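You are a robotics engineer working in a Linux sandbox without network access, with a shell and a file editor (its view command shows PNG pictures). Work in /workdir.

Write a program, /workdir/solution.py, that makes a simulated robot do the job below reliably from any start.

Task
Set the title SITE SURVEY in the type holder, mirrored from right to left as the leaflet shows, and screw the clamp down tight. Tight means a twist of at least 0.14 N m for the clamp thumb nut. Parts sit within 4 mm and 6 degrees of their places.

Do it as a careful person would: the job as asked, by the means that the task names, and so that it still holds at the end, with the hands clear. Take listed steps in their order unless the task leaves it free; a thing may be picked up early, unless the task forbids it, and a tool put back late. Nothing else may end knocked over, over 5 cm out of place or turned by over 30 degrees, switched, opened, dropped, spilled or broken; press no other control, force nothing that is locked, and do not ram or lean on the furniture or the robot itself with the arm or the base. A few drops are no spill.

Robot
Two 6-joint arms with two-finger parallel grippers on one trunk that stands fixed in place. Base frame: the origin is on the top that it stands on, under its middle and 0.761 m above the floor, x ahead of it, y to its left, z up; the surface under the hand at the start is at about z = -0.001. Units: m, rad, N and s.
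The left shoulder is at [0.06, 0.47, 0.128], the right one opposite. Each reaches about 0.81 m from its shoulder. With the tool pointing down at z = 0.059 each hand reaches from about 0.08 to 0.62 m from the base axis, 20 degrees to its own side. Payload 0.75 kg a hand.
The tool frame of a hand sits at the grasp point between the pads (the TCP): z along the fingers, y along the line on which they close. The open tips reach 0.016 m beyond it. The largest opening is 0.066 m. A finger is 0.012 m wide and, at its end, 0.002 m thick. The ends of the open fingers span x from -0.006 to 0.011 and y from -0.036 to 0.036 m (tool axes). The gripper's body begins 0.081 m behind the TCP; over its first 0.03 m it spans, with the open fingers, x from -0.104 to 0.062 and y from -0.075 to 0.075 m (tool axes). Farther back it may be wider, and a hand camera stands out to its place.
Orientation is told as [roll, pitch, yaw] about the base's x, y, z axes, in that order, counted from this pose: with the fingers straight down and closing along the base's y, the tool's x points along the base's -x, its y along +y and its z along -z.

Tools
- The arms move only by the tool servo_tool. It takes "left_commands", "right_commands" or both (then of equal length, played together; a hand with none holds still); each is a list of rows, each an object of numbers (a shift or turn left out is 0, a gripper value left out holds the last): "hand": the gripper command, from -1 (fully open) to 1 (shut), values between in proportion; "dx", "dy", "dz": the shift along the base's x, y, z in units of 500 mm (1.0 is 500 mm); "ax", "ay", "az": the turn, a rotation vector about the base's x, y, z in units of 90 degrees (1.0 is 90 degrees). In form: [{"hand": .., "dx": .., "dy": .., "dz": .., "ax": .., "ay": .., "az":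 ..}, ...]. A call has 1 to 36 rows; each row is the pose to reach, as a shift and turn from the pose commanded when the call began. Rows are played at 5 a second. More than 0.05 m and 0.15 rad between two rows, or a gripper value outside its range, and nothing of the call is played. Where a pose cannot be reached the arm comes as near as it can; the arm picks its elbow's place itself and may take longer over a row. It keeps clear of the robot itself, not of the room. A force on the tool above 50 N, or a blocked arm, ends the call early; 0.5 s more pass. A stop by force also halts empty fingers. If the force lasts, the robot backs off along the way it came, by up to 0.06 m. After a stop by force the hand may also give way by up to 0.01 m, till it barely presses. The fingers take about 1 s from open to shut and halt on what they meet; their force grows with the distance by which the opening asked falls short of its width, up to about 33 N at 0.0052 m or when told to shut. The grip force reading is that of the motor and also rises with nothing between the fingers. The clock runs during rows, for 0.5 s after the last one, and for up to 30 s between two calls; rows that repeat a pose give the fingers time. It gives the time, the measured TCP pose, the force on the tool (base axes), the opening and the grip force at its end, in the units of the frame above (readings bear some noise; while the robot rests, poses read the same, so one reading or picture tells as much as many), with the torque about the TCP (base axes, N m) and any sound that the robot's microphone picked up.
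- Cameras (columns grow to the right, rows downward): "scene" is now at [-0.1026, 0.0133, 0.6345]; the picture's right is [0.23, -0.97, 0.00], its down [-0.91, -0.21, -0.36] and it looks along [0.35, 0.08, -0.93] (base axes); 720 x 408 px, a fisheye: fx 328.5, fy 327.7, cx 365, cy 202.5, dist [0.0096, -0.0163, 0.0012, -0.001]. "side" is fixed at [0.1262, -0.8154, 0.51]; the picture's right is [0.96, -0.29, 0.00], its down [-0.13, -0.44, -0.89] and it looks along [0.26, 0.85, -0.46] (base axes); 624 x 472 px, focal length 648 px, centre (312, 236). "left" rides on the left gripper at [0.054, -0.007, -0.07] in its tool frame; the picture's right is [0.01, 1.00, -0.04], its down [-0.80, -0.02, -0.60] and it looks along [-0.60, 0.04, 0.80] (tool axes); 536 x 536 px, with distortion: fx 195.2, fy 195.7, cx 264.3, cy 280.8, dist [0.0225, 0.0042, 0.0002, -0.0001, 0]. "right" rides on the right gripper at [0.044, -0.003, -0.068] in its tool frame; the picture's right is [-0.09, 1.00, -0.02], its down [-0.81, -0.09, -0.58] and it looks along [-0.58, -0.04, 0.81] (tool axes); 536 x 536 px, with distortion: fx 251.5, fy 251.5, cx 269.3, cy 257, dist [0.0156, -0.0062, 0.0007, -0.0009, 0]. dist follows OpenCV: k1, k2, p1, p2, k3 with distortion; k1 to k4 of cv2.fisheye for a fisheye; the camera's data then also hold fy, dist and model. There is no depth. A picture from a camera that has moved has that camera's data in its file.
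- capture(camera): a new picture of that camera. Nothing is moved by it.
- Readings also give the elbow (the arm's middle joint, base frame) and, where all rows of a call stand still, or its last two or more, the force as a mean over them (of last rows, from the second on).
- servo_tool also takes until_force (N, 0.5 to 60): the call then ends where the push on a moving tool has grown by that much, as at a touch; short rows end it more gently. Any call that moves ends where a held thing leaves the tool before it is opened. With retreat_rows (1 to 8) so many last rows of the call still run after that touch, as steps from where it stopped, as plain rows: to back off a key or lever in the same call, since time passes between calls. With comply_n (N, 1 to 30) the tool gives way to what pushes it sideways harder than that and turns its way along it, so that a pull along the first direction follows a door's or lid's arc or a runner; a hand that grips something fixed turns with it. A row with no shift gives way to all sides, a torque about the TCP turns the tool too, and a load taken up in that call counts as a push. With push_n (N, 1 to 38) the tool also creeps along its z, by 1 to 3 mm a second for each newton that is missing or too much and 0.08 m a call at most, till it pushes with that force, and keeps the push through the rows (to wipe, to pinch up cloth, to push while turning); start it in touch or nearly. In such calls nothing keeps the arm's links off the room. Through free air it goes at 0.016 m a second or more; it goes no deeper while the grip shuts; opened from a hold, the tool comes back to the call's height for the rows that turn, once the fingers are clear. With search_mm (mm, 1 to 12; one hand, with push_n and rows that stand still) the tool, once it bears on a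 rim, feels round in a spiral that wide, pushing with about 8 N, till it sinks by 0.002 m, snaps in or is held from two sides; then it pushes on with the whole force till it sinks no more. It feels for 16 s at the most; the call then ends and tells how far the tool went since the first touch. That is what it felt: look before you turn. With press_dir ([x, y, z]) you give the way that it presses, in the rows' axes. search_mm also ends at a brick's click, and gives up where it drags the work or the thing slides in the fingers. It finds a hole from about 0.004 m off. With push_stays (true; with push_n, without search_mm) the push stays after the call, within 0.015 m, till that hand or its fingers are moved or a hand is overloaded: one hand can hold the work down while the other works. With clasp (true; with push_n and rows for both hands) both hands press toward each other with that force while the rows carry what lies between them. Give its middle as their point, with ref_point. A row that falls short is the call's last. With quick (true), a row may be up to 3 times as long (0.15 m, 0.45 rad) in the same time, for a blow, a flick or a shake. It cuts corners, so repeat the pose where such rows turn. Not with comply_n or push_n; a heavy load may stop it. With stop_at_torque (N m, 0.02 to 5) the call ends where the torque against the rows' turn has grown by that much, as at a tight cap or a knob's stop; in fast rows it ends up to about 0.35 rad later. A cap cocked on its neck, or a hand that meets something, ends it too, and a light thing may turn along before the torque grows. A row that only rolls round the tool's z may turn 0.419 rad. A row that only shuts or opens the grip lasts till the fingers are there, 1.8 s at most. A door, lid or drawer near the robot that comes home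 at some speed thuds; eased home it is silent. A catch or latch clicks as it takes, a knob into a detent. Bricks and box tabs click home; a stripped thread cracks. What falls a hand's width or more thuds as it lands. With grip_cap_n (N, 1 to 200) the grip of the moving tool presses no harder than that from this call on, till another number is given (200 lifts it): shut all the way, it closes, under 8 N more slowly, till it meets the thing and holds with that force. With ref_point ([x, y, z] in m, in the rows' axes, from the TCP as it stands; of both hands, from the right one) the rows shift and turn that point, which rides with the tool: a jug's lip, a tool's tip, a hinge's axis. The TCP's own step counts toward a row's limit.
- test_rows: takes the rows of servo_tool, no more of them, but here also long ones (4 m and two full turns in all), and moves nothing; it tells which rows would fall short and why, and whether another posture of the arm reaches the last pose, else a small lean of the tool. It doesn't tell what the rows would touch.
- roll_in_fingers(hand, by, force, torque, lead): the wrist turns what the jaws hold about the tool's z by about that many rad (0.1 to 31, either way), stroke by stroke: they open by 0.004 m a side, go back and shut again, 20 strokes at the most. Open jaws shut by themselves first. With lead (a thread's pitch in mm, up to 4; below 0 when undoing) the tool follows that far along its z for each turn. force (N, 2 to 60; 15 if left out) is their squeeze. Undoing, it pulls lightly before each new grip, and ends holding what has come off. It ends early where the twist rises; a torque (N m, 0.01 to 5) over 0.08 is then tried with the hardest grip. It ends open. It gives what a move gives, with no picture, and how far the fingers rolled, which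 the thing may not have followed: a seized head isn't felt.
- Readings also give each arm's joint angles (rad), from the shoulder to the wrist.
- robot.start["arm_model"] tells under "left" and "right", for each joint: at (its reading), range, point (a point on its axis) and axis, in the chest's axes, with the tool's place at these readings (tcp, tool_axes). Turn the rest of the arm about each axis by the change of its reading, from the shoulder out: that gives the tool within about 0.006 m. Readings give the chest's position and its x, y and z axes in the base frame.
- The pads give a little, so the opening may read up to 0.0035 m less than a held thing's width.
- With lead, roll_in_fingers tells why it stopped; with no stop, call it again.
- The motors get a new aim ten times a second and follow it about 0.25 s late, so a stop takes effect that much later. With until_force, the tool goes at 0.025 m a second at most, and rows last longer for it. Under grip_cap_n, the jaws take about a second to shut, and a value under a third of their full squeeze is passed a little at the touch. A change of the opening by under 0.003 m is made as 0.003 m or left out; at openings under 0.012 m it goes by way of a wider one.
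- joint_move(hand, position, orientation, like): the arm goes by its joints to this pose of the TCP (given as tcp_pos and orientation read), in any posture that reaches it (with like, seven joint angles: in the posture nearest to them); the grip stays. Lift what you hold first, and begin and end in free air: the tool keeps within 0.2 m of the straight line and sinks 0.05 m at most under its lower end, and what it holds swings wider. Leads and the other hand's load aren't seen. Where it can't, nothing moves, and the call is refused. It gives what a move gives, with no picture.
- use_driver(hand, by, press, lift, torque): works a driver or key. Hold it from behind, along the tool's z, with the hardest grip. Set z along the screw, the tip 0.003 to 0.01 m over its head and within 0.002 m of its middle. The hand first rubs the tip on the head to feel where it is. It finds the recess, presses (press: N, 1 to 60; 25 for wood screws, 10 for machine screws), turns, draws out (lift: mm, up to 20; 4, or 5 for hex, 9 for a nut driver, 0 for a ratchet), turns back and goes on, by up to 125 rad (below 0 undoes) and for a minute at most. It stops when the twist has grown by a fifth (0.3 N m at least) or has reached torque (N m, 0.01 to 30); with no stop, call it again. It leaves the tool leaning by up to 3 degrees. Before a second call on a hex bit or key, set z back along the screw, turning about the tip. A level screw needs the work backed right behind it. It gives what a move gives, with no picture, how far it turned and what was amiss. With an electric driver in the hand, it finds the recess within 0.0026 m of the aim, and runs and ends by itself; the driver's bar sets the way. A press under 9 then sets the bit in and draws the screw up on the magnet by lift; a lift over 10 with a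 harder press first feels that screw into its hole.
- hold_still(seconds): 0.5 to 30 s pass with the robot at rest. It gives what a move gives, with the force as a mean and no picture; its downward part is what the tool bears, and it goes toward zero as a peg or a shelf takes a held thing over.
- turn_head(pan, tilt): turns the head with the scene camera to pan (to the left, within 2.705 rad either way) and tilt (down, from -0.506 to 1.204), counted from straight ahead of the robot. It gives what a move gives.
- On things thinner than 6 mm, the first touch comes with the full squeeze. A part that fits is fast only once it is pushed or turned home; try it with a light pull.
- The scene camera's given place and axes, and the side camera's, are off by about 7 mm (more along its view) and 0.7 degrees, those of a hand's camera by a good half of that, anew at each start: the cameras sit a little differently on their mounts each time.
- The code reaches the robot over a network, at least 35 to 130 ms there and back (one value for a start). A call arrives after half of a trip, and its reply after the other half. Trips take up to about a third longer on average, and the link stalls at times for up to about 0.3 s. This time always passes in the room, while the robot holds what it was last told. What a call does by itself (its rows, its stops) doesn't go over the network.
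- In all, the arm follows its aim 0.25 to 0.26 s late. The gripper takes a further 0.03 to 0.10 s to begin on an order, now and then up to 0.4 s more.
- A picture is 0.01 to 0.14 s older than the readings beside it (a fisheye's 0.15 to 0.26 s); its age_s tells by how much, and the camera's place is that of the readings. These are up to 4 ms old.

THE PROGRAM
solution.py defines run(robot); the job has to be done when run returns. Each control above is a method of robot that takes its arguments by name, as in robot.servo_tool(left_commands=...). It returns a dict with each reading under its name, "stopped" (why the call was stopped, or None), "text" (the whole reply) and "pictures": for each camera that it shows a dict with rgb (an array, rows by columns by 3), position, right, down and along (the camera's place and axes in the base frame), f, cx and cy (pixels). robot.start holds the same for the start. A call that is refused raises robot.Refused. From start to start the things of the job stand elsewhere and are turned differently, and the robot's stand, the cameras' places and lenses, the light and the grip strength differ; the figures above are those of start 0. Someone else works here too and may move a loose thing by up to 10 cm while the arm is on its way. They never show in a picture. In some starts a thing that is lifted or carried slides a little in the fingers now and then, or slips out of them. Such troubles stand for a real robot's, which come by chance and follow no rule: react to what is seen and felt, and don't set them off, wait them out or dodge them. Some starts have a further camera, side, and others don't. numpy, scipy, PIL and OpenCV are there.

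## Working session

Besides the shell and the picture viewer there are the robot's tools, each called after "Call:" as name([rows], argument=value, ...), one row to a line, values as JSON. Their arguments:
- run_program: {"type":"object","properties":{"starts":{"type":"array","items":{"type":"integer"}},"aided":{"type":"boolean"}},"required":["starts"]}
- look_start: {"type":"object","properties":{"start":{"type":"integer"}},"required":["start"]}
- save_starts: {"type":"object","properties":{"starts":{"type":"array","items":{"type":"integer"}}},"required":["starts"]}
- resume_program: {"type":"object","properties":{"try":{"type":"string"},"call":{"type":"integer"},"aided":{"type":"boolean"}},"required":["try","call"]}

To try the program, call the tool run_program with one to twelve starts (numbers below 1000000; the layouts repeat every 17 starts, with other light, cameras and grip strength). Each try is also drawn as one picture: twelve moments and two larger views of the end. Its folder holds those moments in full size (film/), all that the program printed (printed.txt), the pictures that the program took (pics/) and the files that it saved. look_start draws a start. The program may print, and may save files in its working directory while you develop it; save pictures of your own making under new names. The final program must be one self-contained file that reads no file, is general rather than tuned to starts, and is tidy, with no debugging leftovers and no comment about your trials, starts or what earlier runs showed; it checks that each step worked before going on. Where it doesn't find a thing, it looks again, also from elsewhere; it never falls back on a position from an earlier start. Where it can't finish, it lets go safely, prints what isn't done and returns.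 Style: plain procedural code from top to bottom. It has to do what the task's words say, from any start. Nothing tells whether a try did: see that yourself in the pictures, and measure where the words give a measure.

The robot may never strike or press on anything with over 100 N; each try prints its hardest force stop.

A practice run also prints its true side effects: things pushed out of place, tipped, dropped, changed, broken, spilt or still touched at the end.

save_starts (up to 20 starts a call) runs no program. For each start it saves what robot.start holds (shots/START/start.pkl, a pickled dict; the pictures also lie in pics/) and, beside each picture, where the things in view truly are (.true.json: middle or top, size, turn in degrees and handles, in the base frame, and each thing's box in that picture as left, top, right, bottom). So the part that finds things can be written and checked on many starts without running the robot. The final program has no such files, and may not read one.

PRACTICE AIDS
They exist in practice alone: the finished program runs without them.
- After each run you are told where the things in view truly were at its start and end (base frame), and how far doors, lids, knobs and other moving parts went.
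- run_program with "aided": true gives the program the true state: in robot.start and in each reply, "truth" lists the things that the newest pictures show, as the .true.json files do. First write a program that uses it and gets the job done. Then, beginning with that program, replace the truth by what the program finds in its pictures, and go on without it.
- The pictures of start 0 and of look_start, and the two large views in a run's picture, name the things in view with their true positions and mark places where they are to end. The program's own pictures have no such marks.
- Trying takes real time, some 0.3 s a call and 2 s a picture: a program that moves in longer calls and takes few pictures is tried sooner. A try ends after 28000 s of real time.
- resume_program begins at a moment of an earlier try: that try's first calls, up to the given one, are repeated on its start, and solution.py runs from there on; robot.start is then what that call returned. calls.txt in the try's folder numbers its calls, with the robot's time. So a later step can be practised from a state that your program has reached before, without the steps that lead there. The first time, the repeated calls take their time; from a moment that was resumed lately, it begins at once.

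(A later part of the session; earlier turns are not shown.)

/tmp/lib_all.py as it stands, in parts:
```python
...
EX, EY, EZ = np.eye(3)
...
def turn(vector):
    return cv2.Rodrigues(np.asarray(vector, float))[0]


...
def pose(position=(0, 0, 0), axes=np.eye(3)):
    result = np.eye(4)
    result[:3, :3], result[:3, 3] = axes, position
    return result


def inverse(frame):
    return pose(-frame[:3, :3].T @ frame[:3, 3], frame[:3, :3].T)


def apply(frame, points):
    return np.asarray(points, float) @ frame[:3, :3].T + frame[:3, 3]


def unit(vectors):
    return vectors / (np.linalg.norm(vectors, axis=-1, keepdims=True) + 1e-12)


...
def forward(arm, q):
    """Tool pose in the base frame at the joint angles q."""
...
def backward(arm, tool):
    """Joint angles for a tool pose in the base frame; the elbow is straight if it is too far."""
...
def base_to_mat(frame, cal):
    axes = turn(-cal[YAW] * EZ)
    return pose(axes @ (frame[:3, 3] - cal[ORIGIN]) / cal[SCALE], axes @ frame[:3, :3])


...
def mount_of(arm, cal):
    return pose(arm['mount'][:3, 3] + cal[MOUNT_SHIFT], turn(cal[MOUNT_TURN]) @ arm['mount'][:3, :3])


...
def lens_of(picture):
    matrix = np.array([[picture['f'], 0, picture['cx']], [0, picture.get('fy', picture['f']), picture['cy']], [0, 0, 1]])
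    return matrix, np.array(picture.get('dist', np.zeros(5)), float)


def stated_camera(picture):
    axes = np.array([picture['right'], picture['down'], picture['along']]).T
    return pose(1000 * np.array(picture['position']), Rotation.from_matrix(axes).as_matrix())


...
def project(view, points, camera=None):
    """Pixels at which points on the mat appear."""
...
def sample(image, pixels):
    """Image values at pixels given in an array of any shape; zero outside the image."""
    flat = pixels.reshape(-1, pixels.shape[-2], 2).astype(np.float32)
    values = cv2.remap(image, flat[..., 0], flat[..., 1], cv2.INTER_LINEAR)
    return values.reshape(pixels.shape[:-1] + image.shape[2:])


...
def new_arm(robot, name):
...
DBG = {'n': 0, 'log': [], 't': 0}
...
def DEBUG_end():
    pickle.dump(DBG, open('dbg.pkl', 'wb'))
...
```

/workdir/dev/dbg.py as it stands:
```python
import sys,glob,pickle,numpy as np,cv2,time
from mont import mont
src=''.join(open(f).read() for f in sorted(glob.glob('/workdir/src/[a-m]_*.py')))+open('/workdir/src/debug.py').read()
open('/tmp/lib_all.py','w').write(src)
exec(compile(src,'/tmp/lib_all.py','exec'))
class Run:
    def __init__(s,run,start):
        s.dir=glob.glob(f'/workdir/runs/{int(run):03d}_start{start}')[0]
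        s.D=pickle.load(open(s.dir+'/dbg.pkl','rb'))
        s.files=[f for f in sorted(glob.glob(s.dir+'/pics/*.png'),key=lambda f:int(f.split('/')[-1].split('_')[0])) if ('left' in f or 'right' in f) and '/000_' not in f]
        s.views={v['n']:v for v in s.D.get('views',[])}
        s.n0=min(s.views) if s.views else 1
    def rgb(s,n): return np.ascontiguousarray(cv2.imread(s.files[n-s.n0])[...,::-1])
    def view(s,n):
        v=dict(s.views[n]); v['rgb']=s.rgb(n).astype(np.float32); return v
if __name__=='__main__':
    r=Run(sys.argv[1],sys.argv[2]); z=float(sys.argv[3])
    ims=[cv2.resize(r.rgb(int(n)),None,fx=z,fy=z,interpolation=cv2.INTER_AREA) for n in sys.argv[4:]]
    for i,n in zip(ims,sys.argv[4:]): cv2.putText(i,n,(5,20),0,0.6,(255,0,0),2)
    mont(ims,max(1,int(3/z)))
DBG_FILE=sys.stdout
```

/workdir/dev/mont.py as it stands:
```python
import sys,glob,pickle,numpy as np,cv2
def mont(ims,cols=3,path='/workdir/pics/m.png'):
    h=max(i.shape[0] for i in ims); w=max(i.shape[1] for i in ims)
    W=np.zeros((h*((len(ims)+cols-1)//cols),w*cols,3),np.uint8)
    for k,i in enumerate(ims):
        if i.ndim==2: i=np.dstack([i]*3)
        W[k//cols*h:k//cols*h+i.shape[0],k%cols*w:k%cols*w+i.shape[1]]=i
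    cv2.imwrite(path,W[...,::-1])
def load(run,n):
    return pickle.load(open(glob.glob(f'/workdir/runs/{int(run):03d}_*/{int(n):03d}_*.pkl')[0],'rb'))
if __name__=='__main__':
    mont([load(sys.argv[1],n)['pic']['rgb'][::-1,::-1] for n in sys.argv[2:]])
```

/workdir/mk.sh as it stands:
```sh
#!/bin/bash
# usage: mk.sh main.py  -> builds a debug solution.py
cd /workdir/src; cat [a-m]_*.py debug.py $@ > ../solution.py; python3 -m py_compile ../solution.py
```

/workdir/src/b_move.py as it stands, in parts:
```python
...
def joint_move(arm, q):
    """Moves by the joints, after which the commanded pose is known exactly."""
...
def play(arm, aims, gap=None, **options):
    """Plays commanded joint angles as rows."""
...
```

View /workdir/pics/m.png

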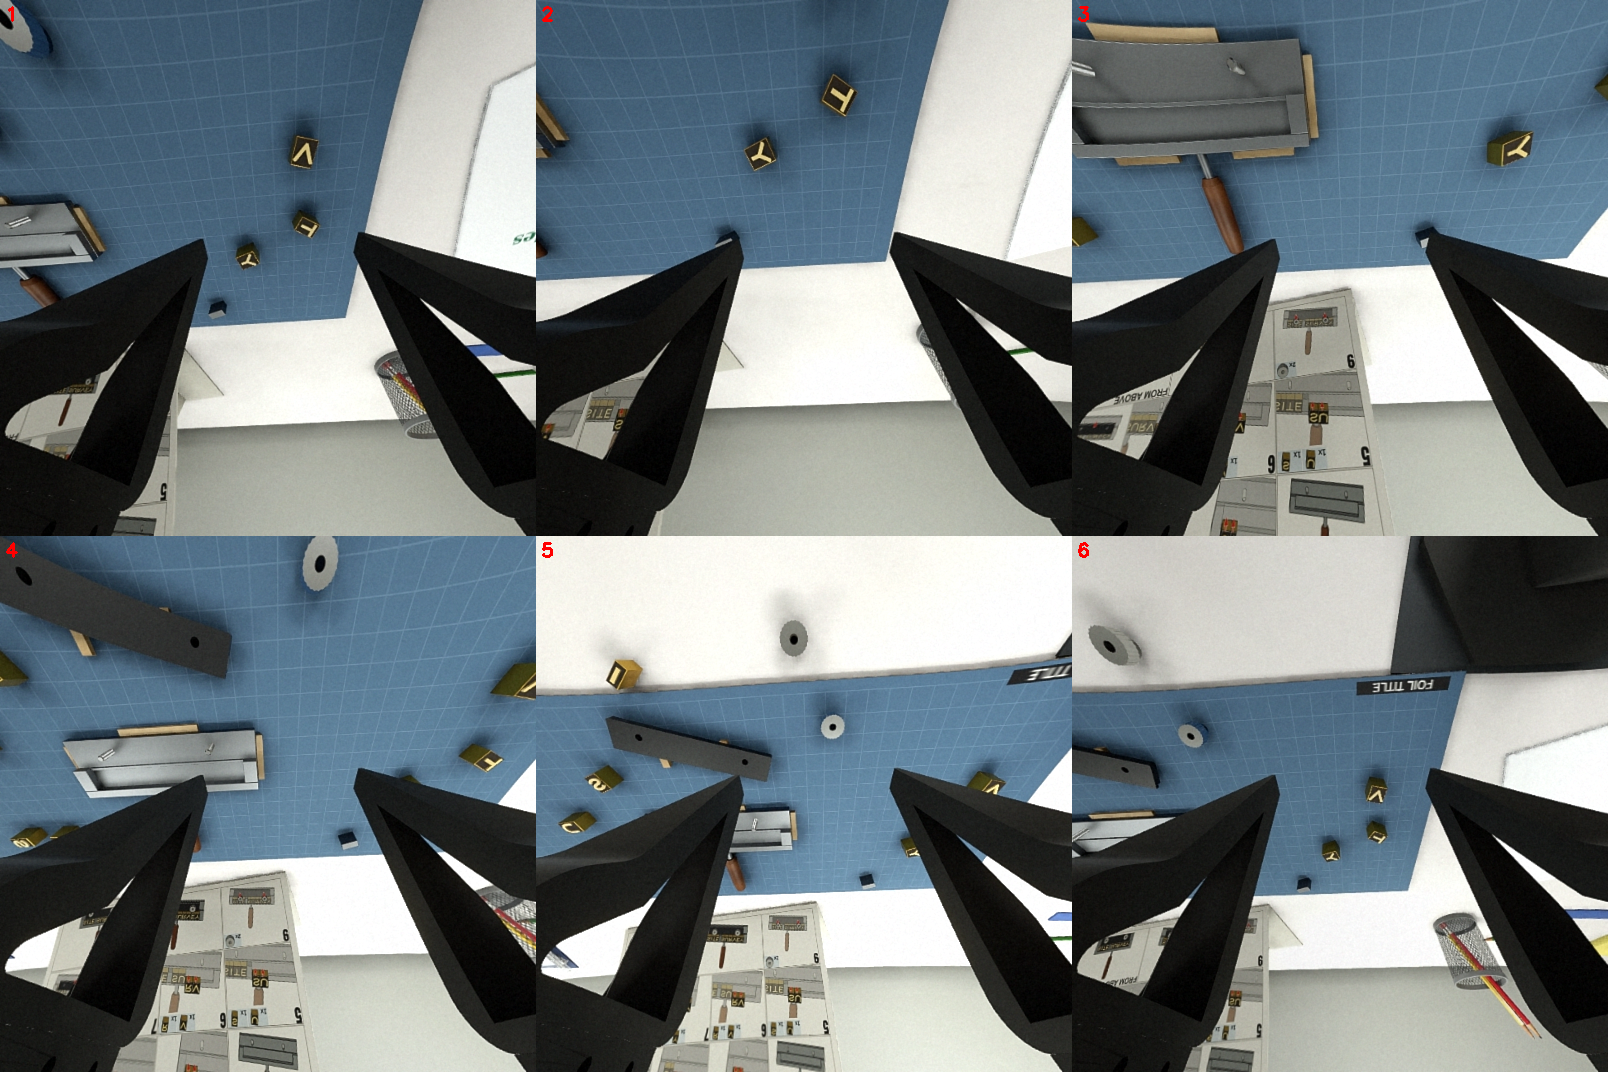

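```bash
cd /workdir/dev && python3 dbg.py 9 8 0.75 7 8 9 10 11 12 19 20 21 22 23 24
```

```text
(no output)
```

View /workdir/pics/m.png

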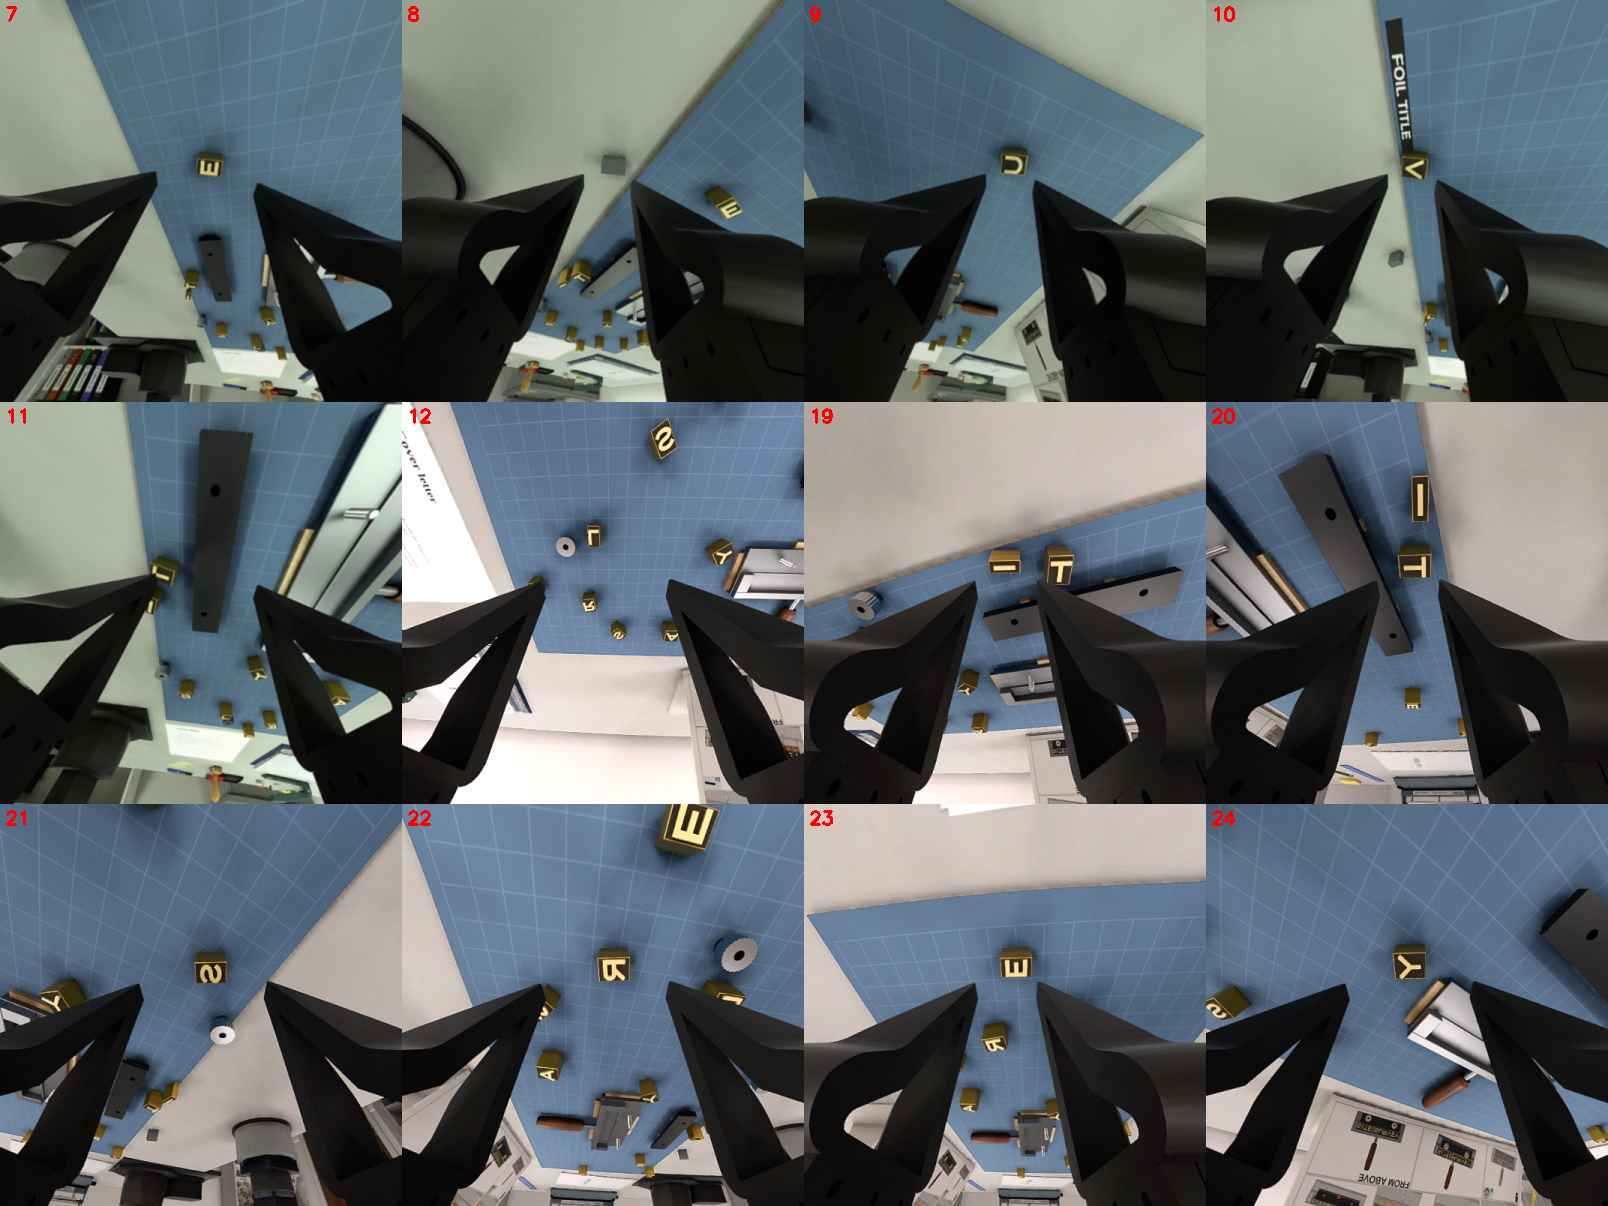

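```bash
cd /workdir && cat > src/x_shape.py <<'E'
def run(robot):
    arms = [new_arm(robot, n) for n in ('left', 'right')]
    joint_move(arms[0], arms[0]['parked'])
    arm = arms[1]
    cam = stated_camera(robot.start['pictures']['side'])
    p = cam[:3, 3] + 560 * cam[:3, 2] + 90 * cam[:3, 1]
    out = []
    for k, (xs, gap) in enumerate(((cam[:3, 0], 66), (cam[:3, 2], 66), (cam[:3, 2], 21), (-cam[:3, 2], 21))):
        z = cam[:3, 1]
        T = pose(p, np.array([xs, np.cross(z, xs), z]).T)
        q = backward(arm, T)
        print(q)
        try:
            joint_move(arm, q)
            play(arm, [q], gap)
        except Exception as e:
            print(e); continue
        pic = robot.capture(camera='side')['pictures']['side']
        out.append((pic, forward(arm, arm['q']), arm['gap']))
    DBG['out'] = out
    DEBUG_end()
E
./mk.sh x_shape.py
```

```text
(no output)
```

Call:
run_program(starts=[0], aided=true)

```text
start 0: the program ran to its end; ended at 17 s after 13 calls; force stops 0; side effects: none; picture: runs/010_start0/film.png
truly, at the start (base frame, m): brass s letter middle [0.383, -0.282, 0.016], turned 154.0 degrees; brass i letter middle [0.362, 0.159, 0.016], turned 36.0 degrees; brass t letter middle [0.437, 0.267, 0.016], turned 73.0 degrees; brass e letter middle [0.226, 0.098, 0.016], turned -64.0 degrees; word spacer middle [0.221, 0.199, 0.014], turned 101.0 degrees; brass s letter middle [0.261, -0.182, 0.016], turned -6.0 degrees; brass u letter middle [0.317, -0.001, 0.016], turned 112.0 degrees; brass r letter middle [0.494, -0.171, 0.016], turned -120.0 degrees; brass v letter middle [0.233, 0.249, 0.016], turned -53.0 degrees; brass e letter middle [0.442, -0.14, 0.016], turned -171.0 degrees; brass y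 letter middle [0.342, 0.238, 0.016], turned -144.0 degrees; type clamp bar middle [0.269, 0.012, 0.015], turned 91.0 degrees; clamp thumb nut middle [0.271, 0.282, 0.015], turned 47.0 degrees; clamp thumb nut middle [0.458, -0.309, 0.015], turned -178.0 degrees; type holder middle [0.429, 0.025, 0.019], turned -87.0 degrees; type job board middle [0.381, 0.023, 0.005], turned -87.0 degrees
truly, at the end (base frame, m): brass s letter middle [0.383, -0.282, 0.016], turned 154.0 degrees; brass i letter middle [0.362, 0.159, 0.016], turned 36.0 degrees; brass t letter middle [0.437, 0.267, 0.016], turned 73.0 degrees; brass e letter middle [0.226, 0.098, 0.016], turned -64.0 degrees; word spacer middle [0.221, 0.199, 0.014], turned 101.0 degrees; brass s letter middle [0.261, -0.182, 0.016], turned -6.0 degrees; brass u letter middle [0.317, -0.001, 0.016], turned 112.0 degrees; brass r letter middle [0.494, -0.171, 0.016], turned -120.0 degrees; brass v letter middle [0.233, 0.249, 0.016], turned -53.0 degrees; brass e letter middle [0.442, -0.14, 0.016], turned -171.0 degrees; brass y letter middle [0.342, 0.238, 0.016], turned -144.0 degrees; type clamp bar middle [0.269, 0.012, 0.015], turned 91.0 degrees; clamp thumb nut middle [0.271, 0.282, 0.015], turned 47.0 degrees; clamp thumb nut middle [0.458, -0.309, 0.015], turned -178.0 degrees; brass l letter middle [0.351, -0.251, 0.017], turned -87.0 degrees; appendix page stack edge middle [0.308, 0.522, 0.0], turned to 0.0 degrees (shut 0.0, open 40.0)
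truly, parts that move: appendix page stack edge turns from 0 (shut) to 40 (open) degrees: 0 at the start, 0 to 0 on the way, 0 at the end; appendix page stack middle turns from 0 (shut) to 40 (open) degrees: -0 at the start, -0 to -0 on the way, -0 at the end
[ 0.68 -0.2   2.05 -0.26  1.69 -2.15]
[ 0.68 -0.2   2.05 -0.26  1.69  2.56]
[ 0.68 -0.2   2.05 -0.26  1.69  2.56]
[ 0.68 -0.2   2.05 -0.26  1.69 -0.58]
```

```bash
cd /workdir/dev && cat > t9.py <<'E'
from dbg import *
D=pickle.load(open('/workdir/runs/010_start0/dbg.pkl','rb'))
ims=[]
for pic,T,gap in D['out']:
    v={'lens':lens_of(pic),'camera':stated_camera(pic)}
    im=(255*(pic['rgb']/255.)**0.5).astype(np.uint8)
    z=2
    im=cv2.resize(im,None,fx=z,fy=z,interpolation=cv2.INTER_CUBIC)
    ax=0 if abs(T[:3,0]@v['camera'][:3,0])>0.7 else 1
    for a in range(-100,101,20):
        for h in range(-160,21,20):
            p=np.zeros(3);p[ax]=a;p[2]=h
            u=(project(v,apply(T,p))+0.5)*z
            cv2.circle(im,tuple(int(x) for x in u),3 if a==0 and h==0 else 1,(255,0,0) if a>=0 else (0,255,0),-1)
    ims.append(im[160:760,330:930])
mont(ims,2)
E
python3 t9.py
```

```text
(no output)
```

View /workdir/pics/m.png

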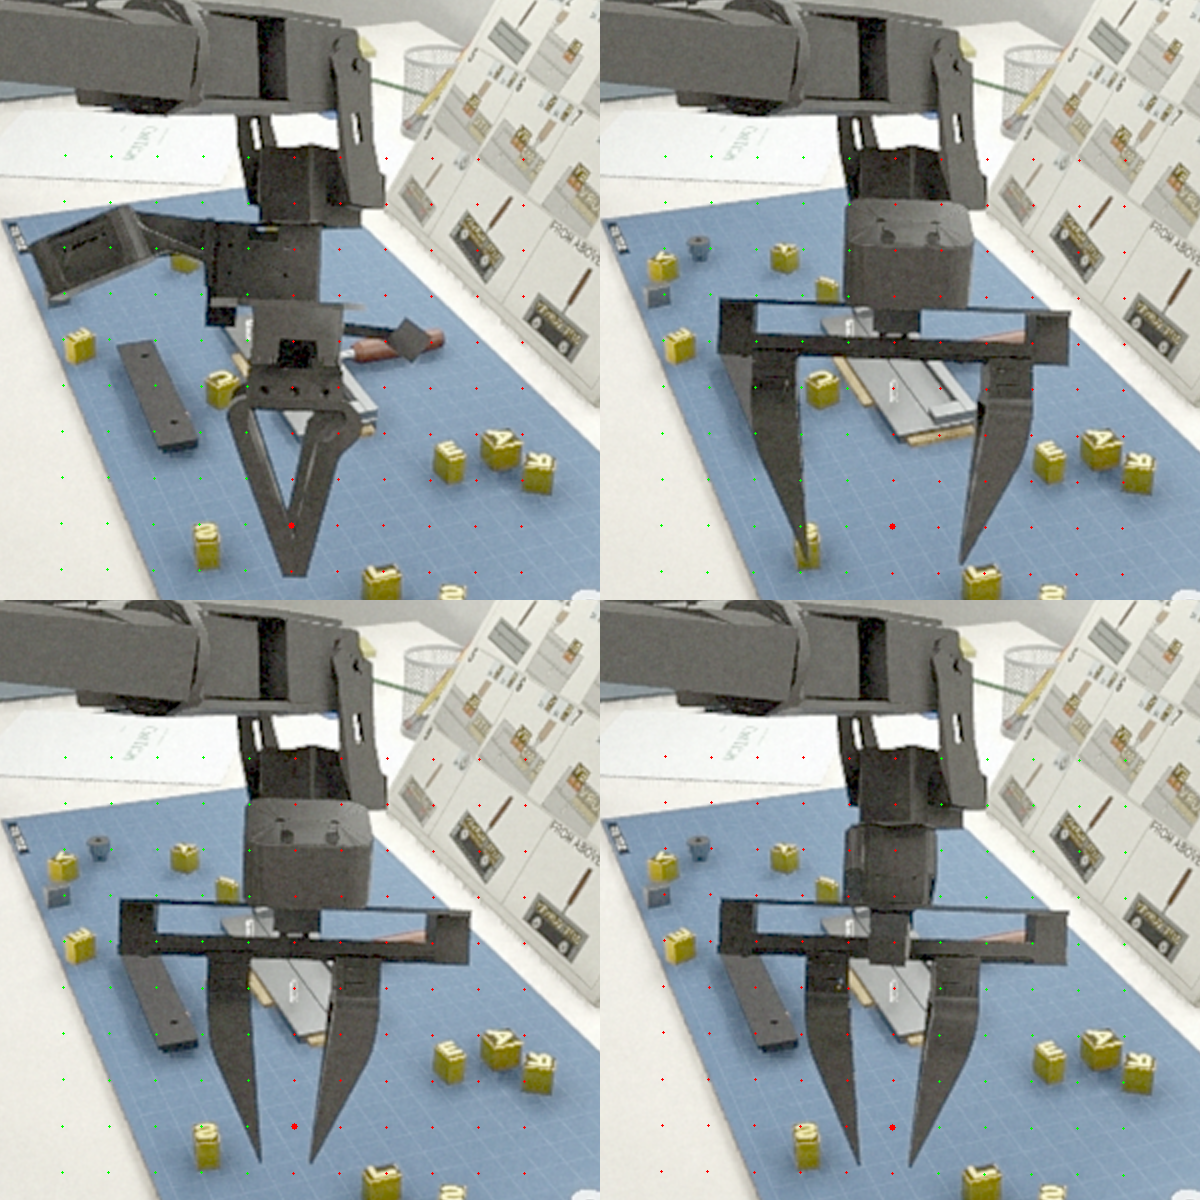

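```bash
cd /workdir/dev && cat > data.py <<'E'
from dbg import *
RUNS=[(8,3)]+[(9,s) for s in (0,1,2,4,5,6,7,8,13,77777)]
def things(r,n):
    v=r.views[n]; cal=v['arm']['cal']; out=[]
    if v.get('survey'):
        k=n
        while k in r.views and r.views[k].get('survey') and r.views[k]['arm']['name']==v['arm']['name']: k+=1
        if k not in r.views: return []
        cal=r.views[k]['arm']['cal']
    for t in r.D['truth'][n]:
        if 'centre' not in t or 'yaw' not in t: continue
        P=base_to_mat(pose(1000*np.array(t['centre']),turn(np.radians(t['yaw']+90)*EZ)),cal)
        nm=t['name']
        kind=nm[6].upper() if nm.startswith('brass') else {'word spacer':'spacer','clamp thumb nut':'nut','type clamp bar':'bar','type holder':'holder'}.get(nm)
        if kind: out.append((kind,P,t.get('tilt',0)))
    return out
def plane(view,frame,half,res):
    a=np.arange(-half,half+1e-6,res)
    X,Y=np.meshgrid(-a,-a,indexing='ij')
    return sample(view['rgb'],project(view,apply(frame,np.stack([X,Y,0*X],-1))))
E
cat > t10.py <<'E'
from data import *
import collections
P=collections.defaultdict(list)
for run,s in RUNS:
    r=Run(run,s)
    for n in r.views:
        v=None
        for kind,T,tilt in things(r,n):
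            if len(kind)>1 or tilt>3: continue
            T[2,3]=23 if T[0,3]>-170 else 17
            c=r.views[n]['camera']; d=c[:3,3]-T[:3,3]
            u=project(r.views[n],T[:3,3])
            if np.linalg.norm(d)>(150 if kind not in 'AL' else 230) or d[2]/np.linalg.norm(d)<0.75 or u.min()<50 or u[0]>480 or u[1]>250: continue
            v=v or r.view(n)
            P[kind].append((run,s,n,T,plane(v,T,20,0.25)))
pickle.dump(dict(P),open('faces.pkl','wb'))
print({k:len(v) for k,v in P.items()})
ims=[]
for k in 'SITEURVYAL':
    l=[cv2.resize(p[-1].astype(np.uint8),None,fx=.6,fy=.6,interpolation=cv2.INTER_AREA) for p in P[k][:14]]
    ims+=l+[np.zeros_like(l[0])]*(14-len(l))
mont(ims,14)
E
python3 t10.py
```

```text
{'I': 13, 'T': 16, 'E': 21, 'U': 10, 'L': 18, 'A': 12, 'S': 19, 'V': 14, 'R': 12, 'Y': 9}
```

View /workdir/pics/m.png

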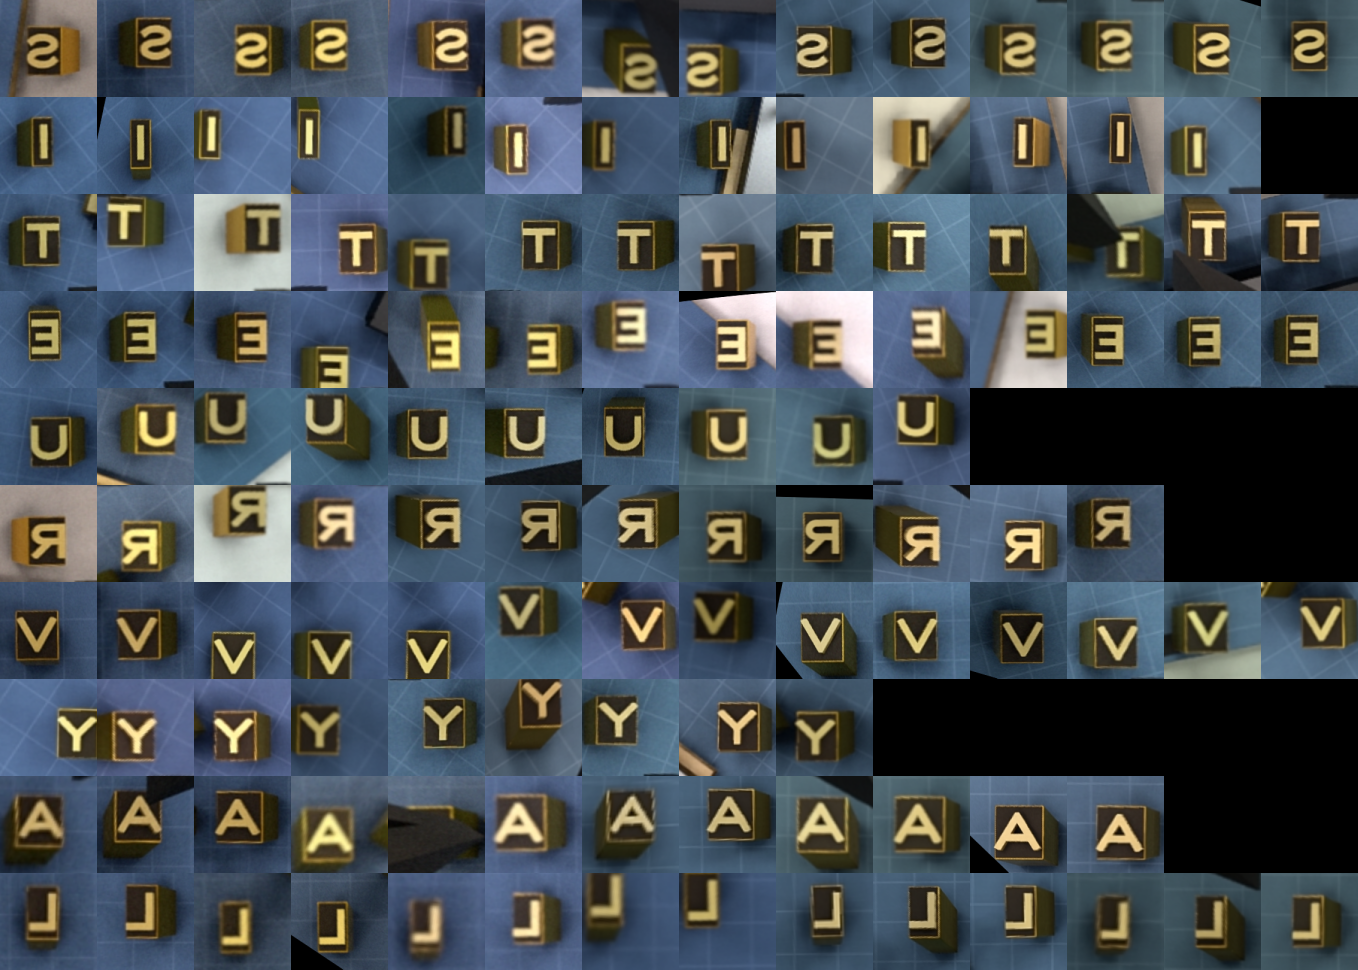

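```bash
cd /workdir/dev && cat > t11.py <<'E'
from data import *
P=pickle.load(open('faces.pkl','rb'))
W=dict(S=15,I=9,T=16,E=13.5,U=17,R=16.5,V=18,Y=17.5,A=20,L=13)
ref=dict(S=8,I=1,T=6,E=11,U=4,R=7,V=10,Y=4,A=6,L=8)
R={}
ims=[];avg={}
for k in W:
    tpl=P[k][ref[k]][-1][...,0]
    h,w=48,int(W[k]*2)+6
    for it in range(2):
        acc=[];Ts=[]
        t=tpl[80-h:81+h,80-w:81+w]
        for run,s,n,T,im in P[k]:
            r=R.setdefault((run,s),None) or Run(run,s); R[run,s]=r
            v=r.view(n)
            big=plane(v,T,32,.25)[...,0]
            m=cv2.matchTemplate(big,t,cv2.TM_CCOEFF_NORMED); _,sc,_,(u0,v0)=cv2.minMaxLoc(m)
            M=np.array([[1,0,u0],[0,1,v0]],np.float32)
            try: sc,M=cv2.findTransformECC(t,big,M,cv2.MOTION_EUCLIDEAN)
            except: continue
            if sc<0.8: continue
            c=M@[w,h,1]; ang=np.arctan2(M[1,0],M[0,0])
            T2=T@pose([32-c[1]*.25,32-c[0]*.25,0],turn(-ang*EZ))
            p=plane(v,T2,20,.25); acc.append(p/np.percentile(p[40:120,60:100,0],95)*230); Ts.append((run,s,n,T2))
        tpl=np.mean(acc,0)[...,0].astype(np.float32)
    avg[k]=(np.mean(acc,0),Ts); print(k,len(acc),end='; ')
    im=cv2.resize(np.clip(avg[k][0],0,255).astype(np.uint8)[28:133,28:133],None,fx=3,fy=3,interpolation=cv2.INTER_CUBIC)
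    for a in range(-12,13,2):
        for b in range(-12,13,2): im[157+a*12,157+b*12]=(255,0,0) if a and b else (0,255,0)
    ims.append(im)
pickle.dump(avg,open('avg.pkl','wb'))
mont(ims,5)
E
python3 t11.py
```

```text
S 18; I 12; T 14; E 16; U 10; R 10; V 14; Y 9; A 11; L 18; 
```

View /workdir/pics/m.png

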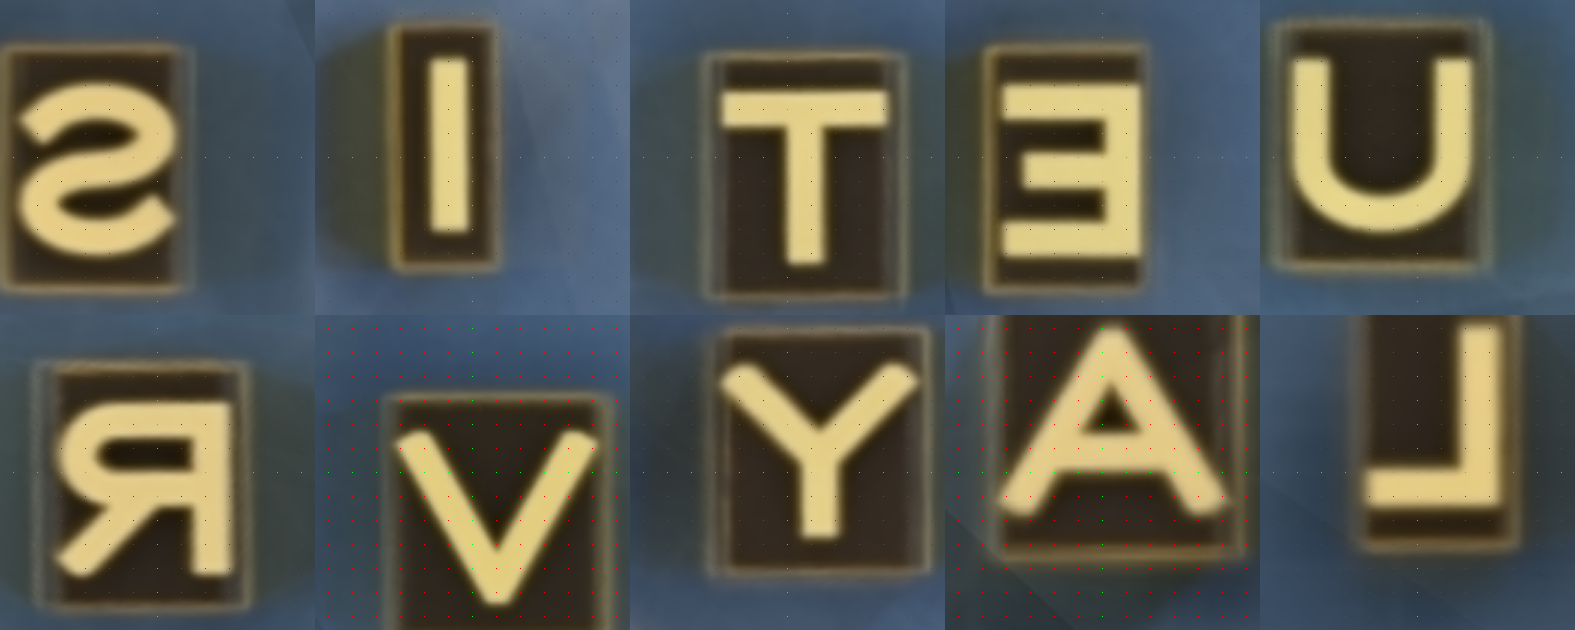

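```bash
cd /workdir/dev && cat > t12.py <<'E'
from data import *
from scipy.optimize import least_squares
avg=pickle.load(open('avg.pkl','rb'))
G=dict(
S=[[(-5.3,3.2),(-3.2,5.1),(0,5.7),(3.2,5),(5,3),(3.6,0.9),(0,0),(-3.6,-.9),(-5,-3),(-3.2,-5),(0,-5.7),(3.2,-5.1),(5.3,-3.2)]],
I=[[(0,-7.2),(0,7.2)]],
T=[[(-6.9,5.7),(6.9,5.7)],[(0,5.7),(0,-7.2)]],
E=[[(4.3,-7.2),(4.3,7.2)],[(4.3,5.7),(-5.8,5.7)],[(4.3,0),(-4.1,0)],[(4.3,-5.7),(-5.8,-5.7)]],
U=[[(-6,7.2),(-6,-1.4),(-4.6,-4),(-1.8,-5.6),(1.8,-5.6),(4.6,-4),(6,-1.4),(6,7.2)]],
R=[[(5.6,-7.2),(5.6,7.2)],[(5.6,5.7),(-3.2,5.7),(-5.4,4),(-5.4,1.7),(-3.2,0),(5.6,0)],[(0.5,0),(-6.3,-6.5)]],
V=[[(-7,6.7),(0,-5.8),(7,6.7)]],
Y=[[(-7.2,6.5),(0,-0.5),(7.2,6.5)],[(0,-.5),(0,-7.2)]],
A=[[(-8.4,-7.5),(0,6.3),(8.4,-7.5)],[(-5.5,-3),(5.5,-3)]],
L=[[(4,7.6),(4,-7.6)],[(4,-6),(-5.6,-6)]])
def render(strokes,U,V,w=3.0,soft=.25):
    P=np.stack([U,V],-1); d=np.full(U.shape,99.)
    for s in strokes:
        s=np.array(s,float)
        for a,b in zip(s,s[1:]):
            t=unit(b-a); q=P-(a+b)/2
            d=np.minimum(d,np.maximum(np.abs(q@t)-np.linalg.norm(b-a)/2,np.abs(q@[-t[1],t[0]])-w/2))
        for a in s[1:-1]: d=np.minimum(d,np.linalg.norm(P-a,axis=-1)-w/2)
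    return 1/(1+np.exp(np.clip(d/soft,-30,30))),d
a=np.arange(-20,20.01,.25); U,V=np.meshgrid(a,-a)
ims=[];cen={}
for k,st in G.items():
    im=(avg[k][0][...,0]-48)/(228-48)
    m=im>0.6; n,l,s,c=cv2.connectedComponentsWithStats(m.astype(np.uint8)); j=1+np.argmax(s[1:,4])
    c0=np.array([a[s[j,0]]+s[j,2]/8,-a[s[j,1]]-s[j,3]/8])
    mask=(render(st,U-c0[0],V-c0[1])[1]<0.9)
    f=lambda p:(render(st,(U[mask]-p[0])+p[2]*(V[mask]-p[1]),(V[mask]-p[1])-p[2]*(U[mask]-p[0]),p[3])[0]-im[mask])
    p=least_squares(f,np.r_[c0,0,3]).x
    UU,VV=(U-p[0])+p[2]*(V-p[1]),(V-p[1])-p[2]*(U-p[0])
    x0=np.concatenate([np.ravel(s) for s in st]).astype(float); cuts=np.cumsum([len(s) for s in st])[:-1]
    g=lambda x:np.r_[render(np.split(x.reshape(-1,2),cuts),UU[mask],VV[mask])[0]-im[mask],(x-x0)*.5]
    x=least_squares(g,x0).x
    print(k,p.round(3),[s.round(1).tolist() for s in np.split(x.reshape(-1,2),cuts)])
    cen[k]=[(r,s,n,T@pose([p[1],-p[0],0],turn(p[2]*EZ))) for r,s,n,T in avg[k][1]]
    if k=='S':
        c=(80+4*p[0],80-4*p[1]); A=cv2.getRectSubPix(im.astype(np.float32),(49,69),c); B=cv2.getRectSubPix(im.astype(np.float32),(69,89),c)[::-1,::-1].copy()
        print('S sym',cv2.findTransformECC(A,B,np.array([[1,0,10],[0,1,10]],np.float32),cv2.MOTION_EUCLIDEAN))
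pickle.dump(cen,open('cen.pkl','wb'))
ims=[]
for run,s,n in ((9,8,21),(9,8,9),(9,7,2)):
    r=Run(run,s); v=r.view(n); T=v['camera']@inverse(mount_of(v['arm'],v['arm']['cal']))
    for sg in (-1,1):
        u=project(v,apply(T,[3,sg*v['gap']/2,8])); ims.append(cv2.resize((255*(cv2.getRectSubPix(r.rgb(n),(64,64),tuple(u))/255)**.6).astype(np.uint8),None,fx=4,fy=4,interpolation=cv2.INTER_CUBIC))
for want in ('nut','spacer'):
  k=0
  for run,s in RUNS:
    r=Run(run,s)
    for n in r.views:
        for kind,T,tilt in things(r,n):
            u=project(r.views[n],T[:3,3]); d=r.views[n]['camera'][:3,3]-T[:3,3]
            if kind==want and np.linalg.norm(d)<190 and 40<u[0]<490 and 40<u[1]<290 and k<12 and (want!='nut' or unit(d)[2]<0.9):
                k+=1; ims.append(cv2.resize(cv2.getRectSubPix(r.rgb(n),(85,85),tuple(u)),None,fx=3,fy=3,interpolation=cv2.INTER_CUBIC))
mont(ims,6)
E
python3 t12.py
```

```text
S [-4.98 -0.99 -0.01  3.11] [[[-5.6, 3.1], [-3.2, 5.1], [0.1, 5.8], [3.5, 5.0], [5.3, 2.8], [3.4, 0.6], [0.1, 0.0], [-3.6, -0.7], [-5.3, -2.9], [-3.4, -5.1], [0.1, -5.8], [3.2, -5.1], [5.7, -3.1]]]
S sym (0.9983964887648149, array([[ 1.  ,  0.  , 10.  ],
       [-0.  ,  1.  , 10.03]], dtype=float32))
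I [-1.92  1.03  0.01  3.09] [[[-0.0, -7.1], [0.0, 7.1]]]
T [ 1.46 -1.66  0.01  3.02] [[[-6.9, 5.7], [7.0, 5.7]], [[-0.0, 5.8], [0.0, -7.2]]]
E [-2.52 -1.08  0.    3.04] [[[4.4, -7.2], [4.3, 7.2]], [[4.4, 5.7], [-5.9, 5.7]], [[4.4, -0.0], [-4.1, 0.0]], [[4.4, -5.7], [-5.9, -5.7]]]
U [-2.95  0.93  0.    3.12] [[[-6.0, 7.2], [-6.0, -2.0], [-4.5, -4.2], [-1.8, -5.5], [1.8, -5.6], [4.6, -4.1], [6.0, -2.0], [6.0, 7.2]]]
R [-1.08 -1.38  0.01  3.08] [[[5.6, -7.2], [5.7, 7.2]], [[5.7, 5.7], [-3.3, 5.7], [-5.5, 4.0], [-5.4, 1.7], [-3.2, -0.0], [5.7, -0.0]], [[0.6, -0.0], [-6.4, -6.6]]]
V [ 2.05 -3.75  0.    2.99] [[[-7.2, 6.9], [-0.0, -5.7], [7.3, 6.9]]]
Y [2.68 1.88 0.01 3.1 ] [[[-7.3, 6.6], [-0.0, -0.5], [7.3, 6.6]], [[-0.0, -0.4], [-0.0, -7.2]]]
A [0.79 4.43 0.   3.21] [[[-8.4, -7.6], [0.0, 6.1], [8.3, -7.6]], [[-5.6, -2.8], [5.5, -2.8]]]
L [1.27 4.76 0.   3.38] [[[3.9, 7.5], [4.1, -7.6]], [[4.1, -6.0], [-5.7, -6.0]]]
```

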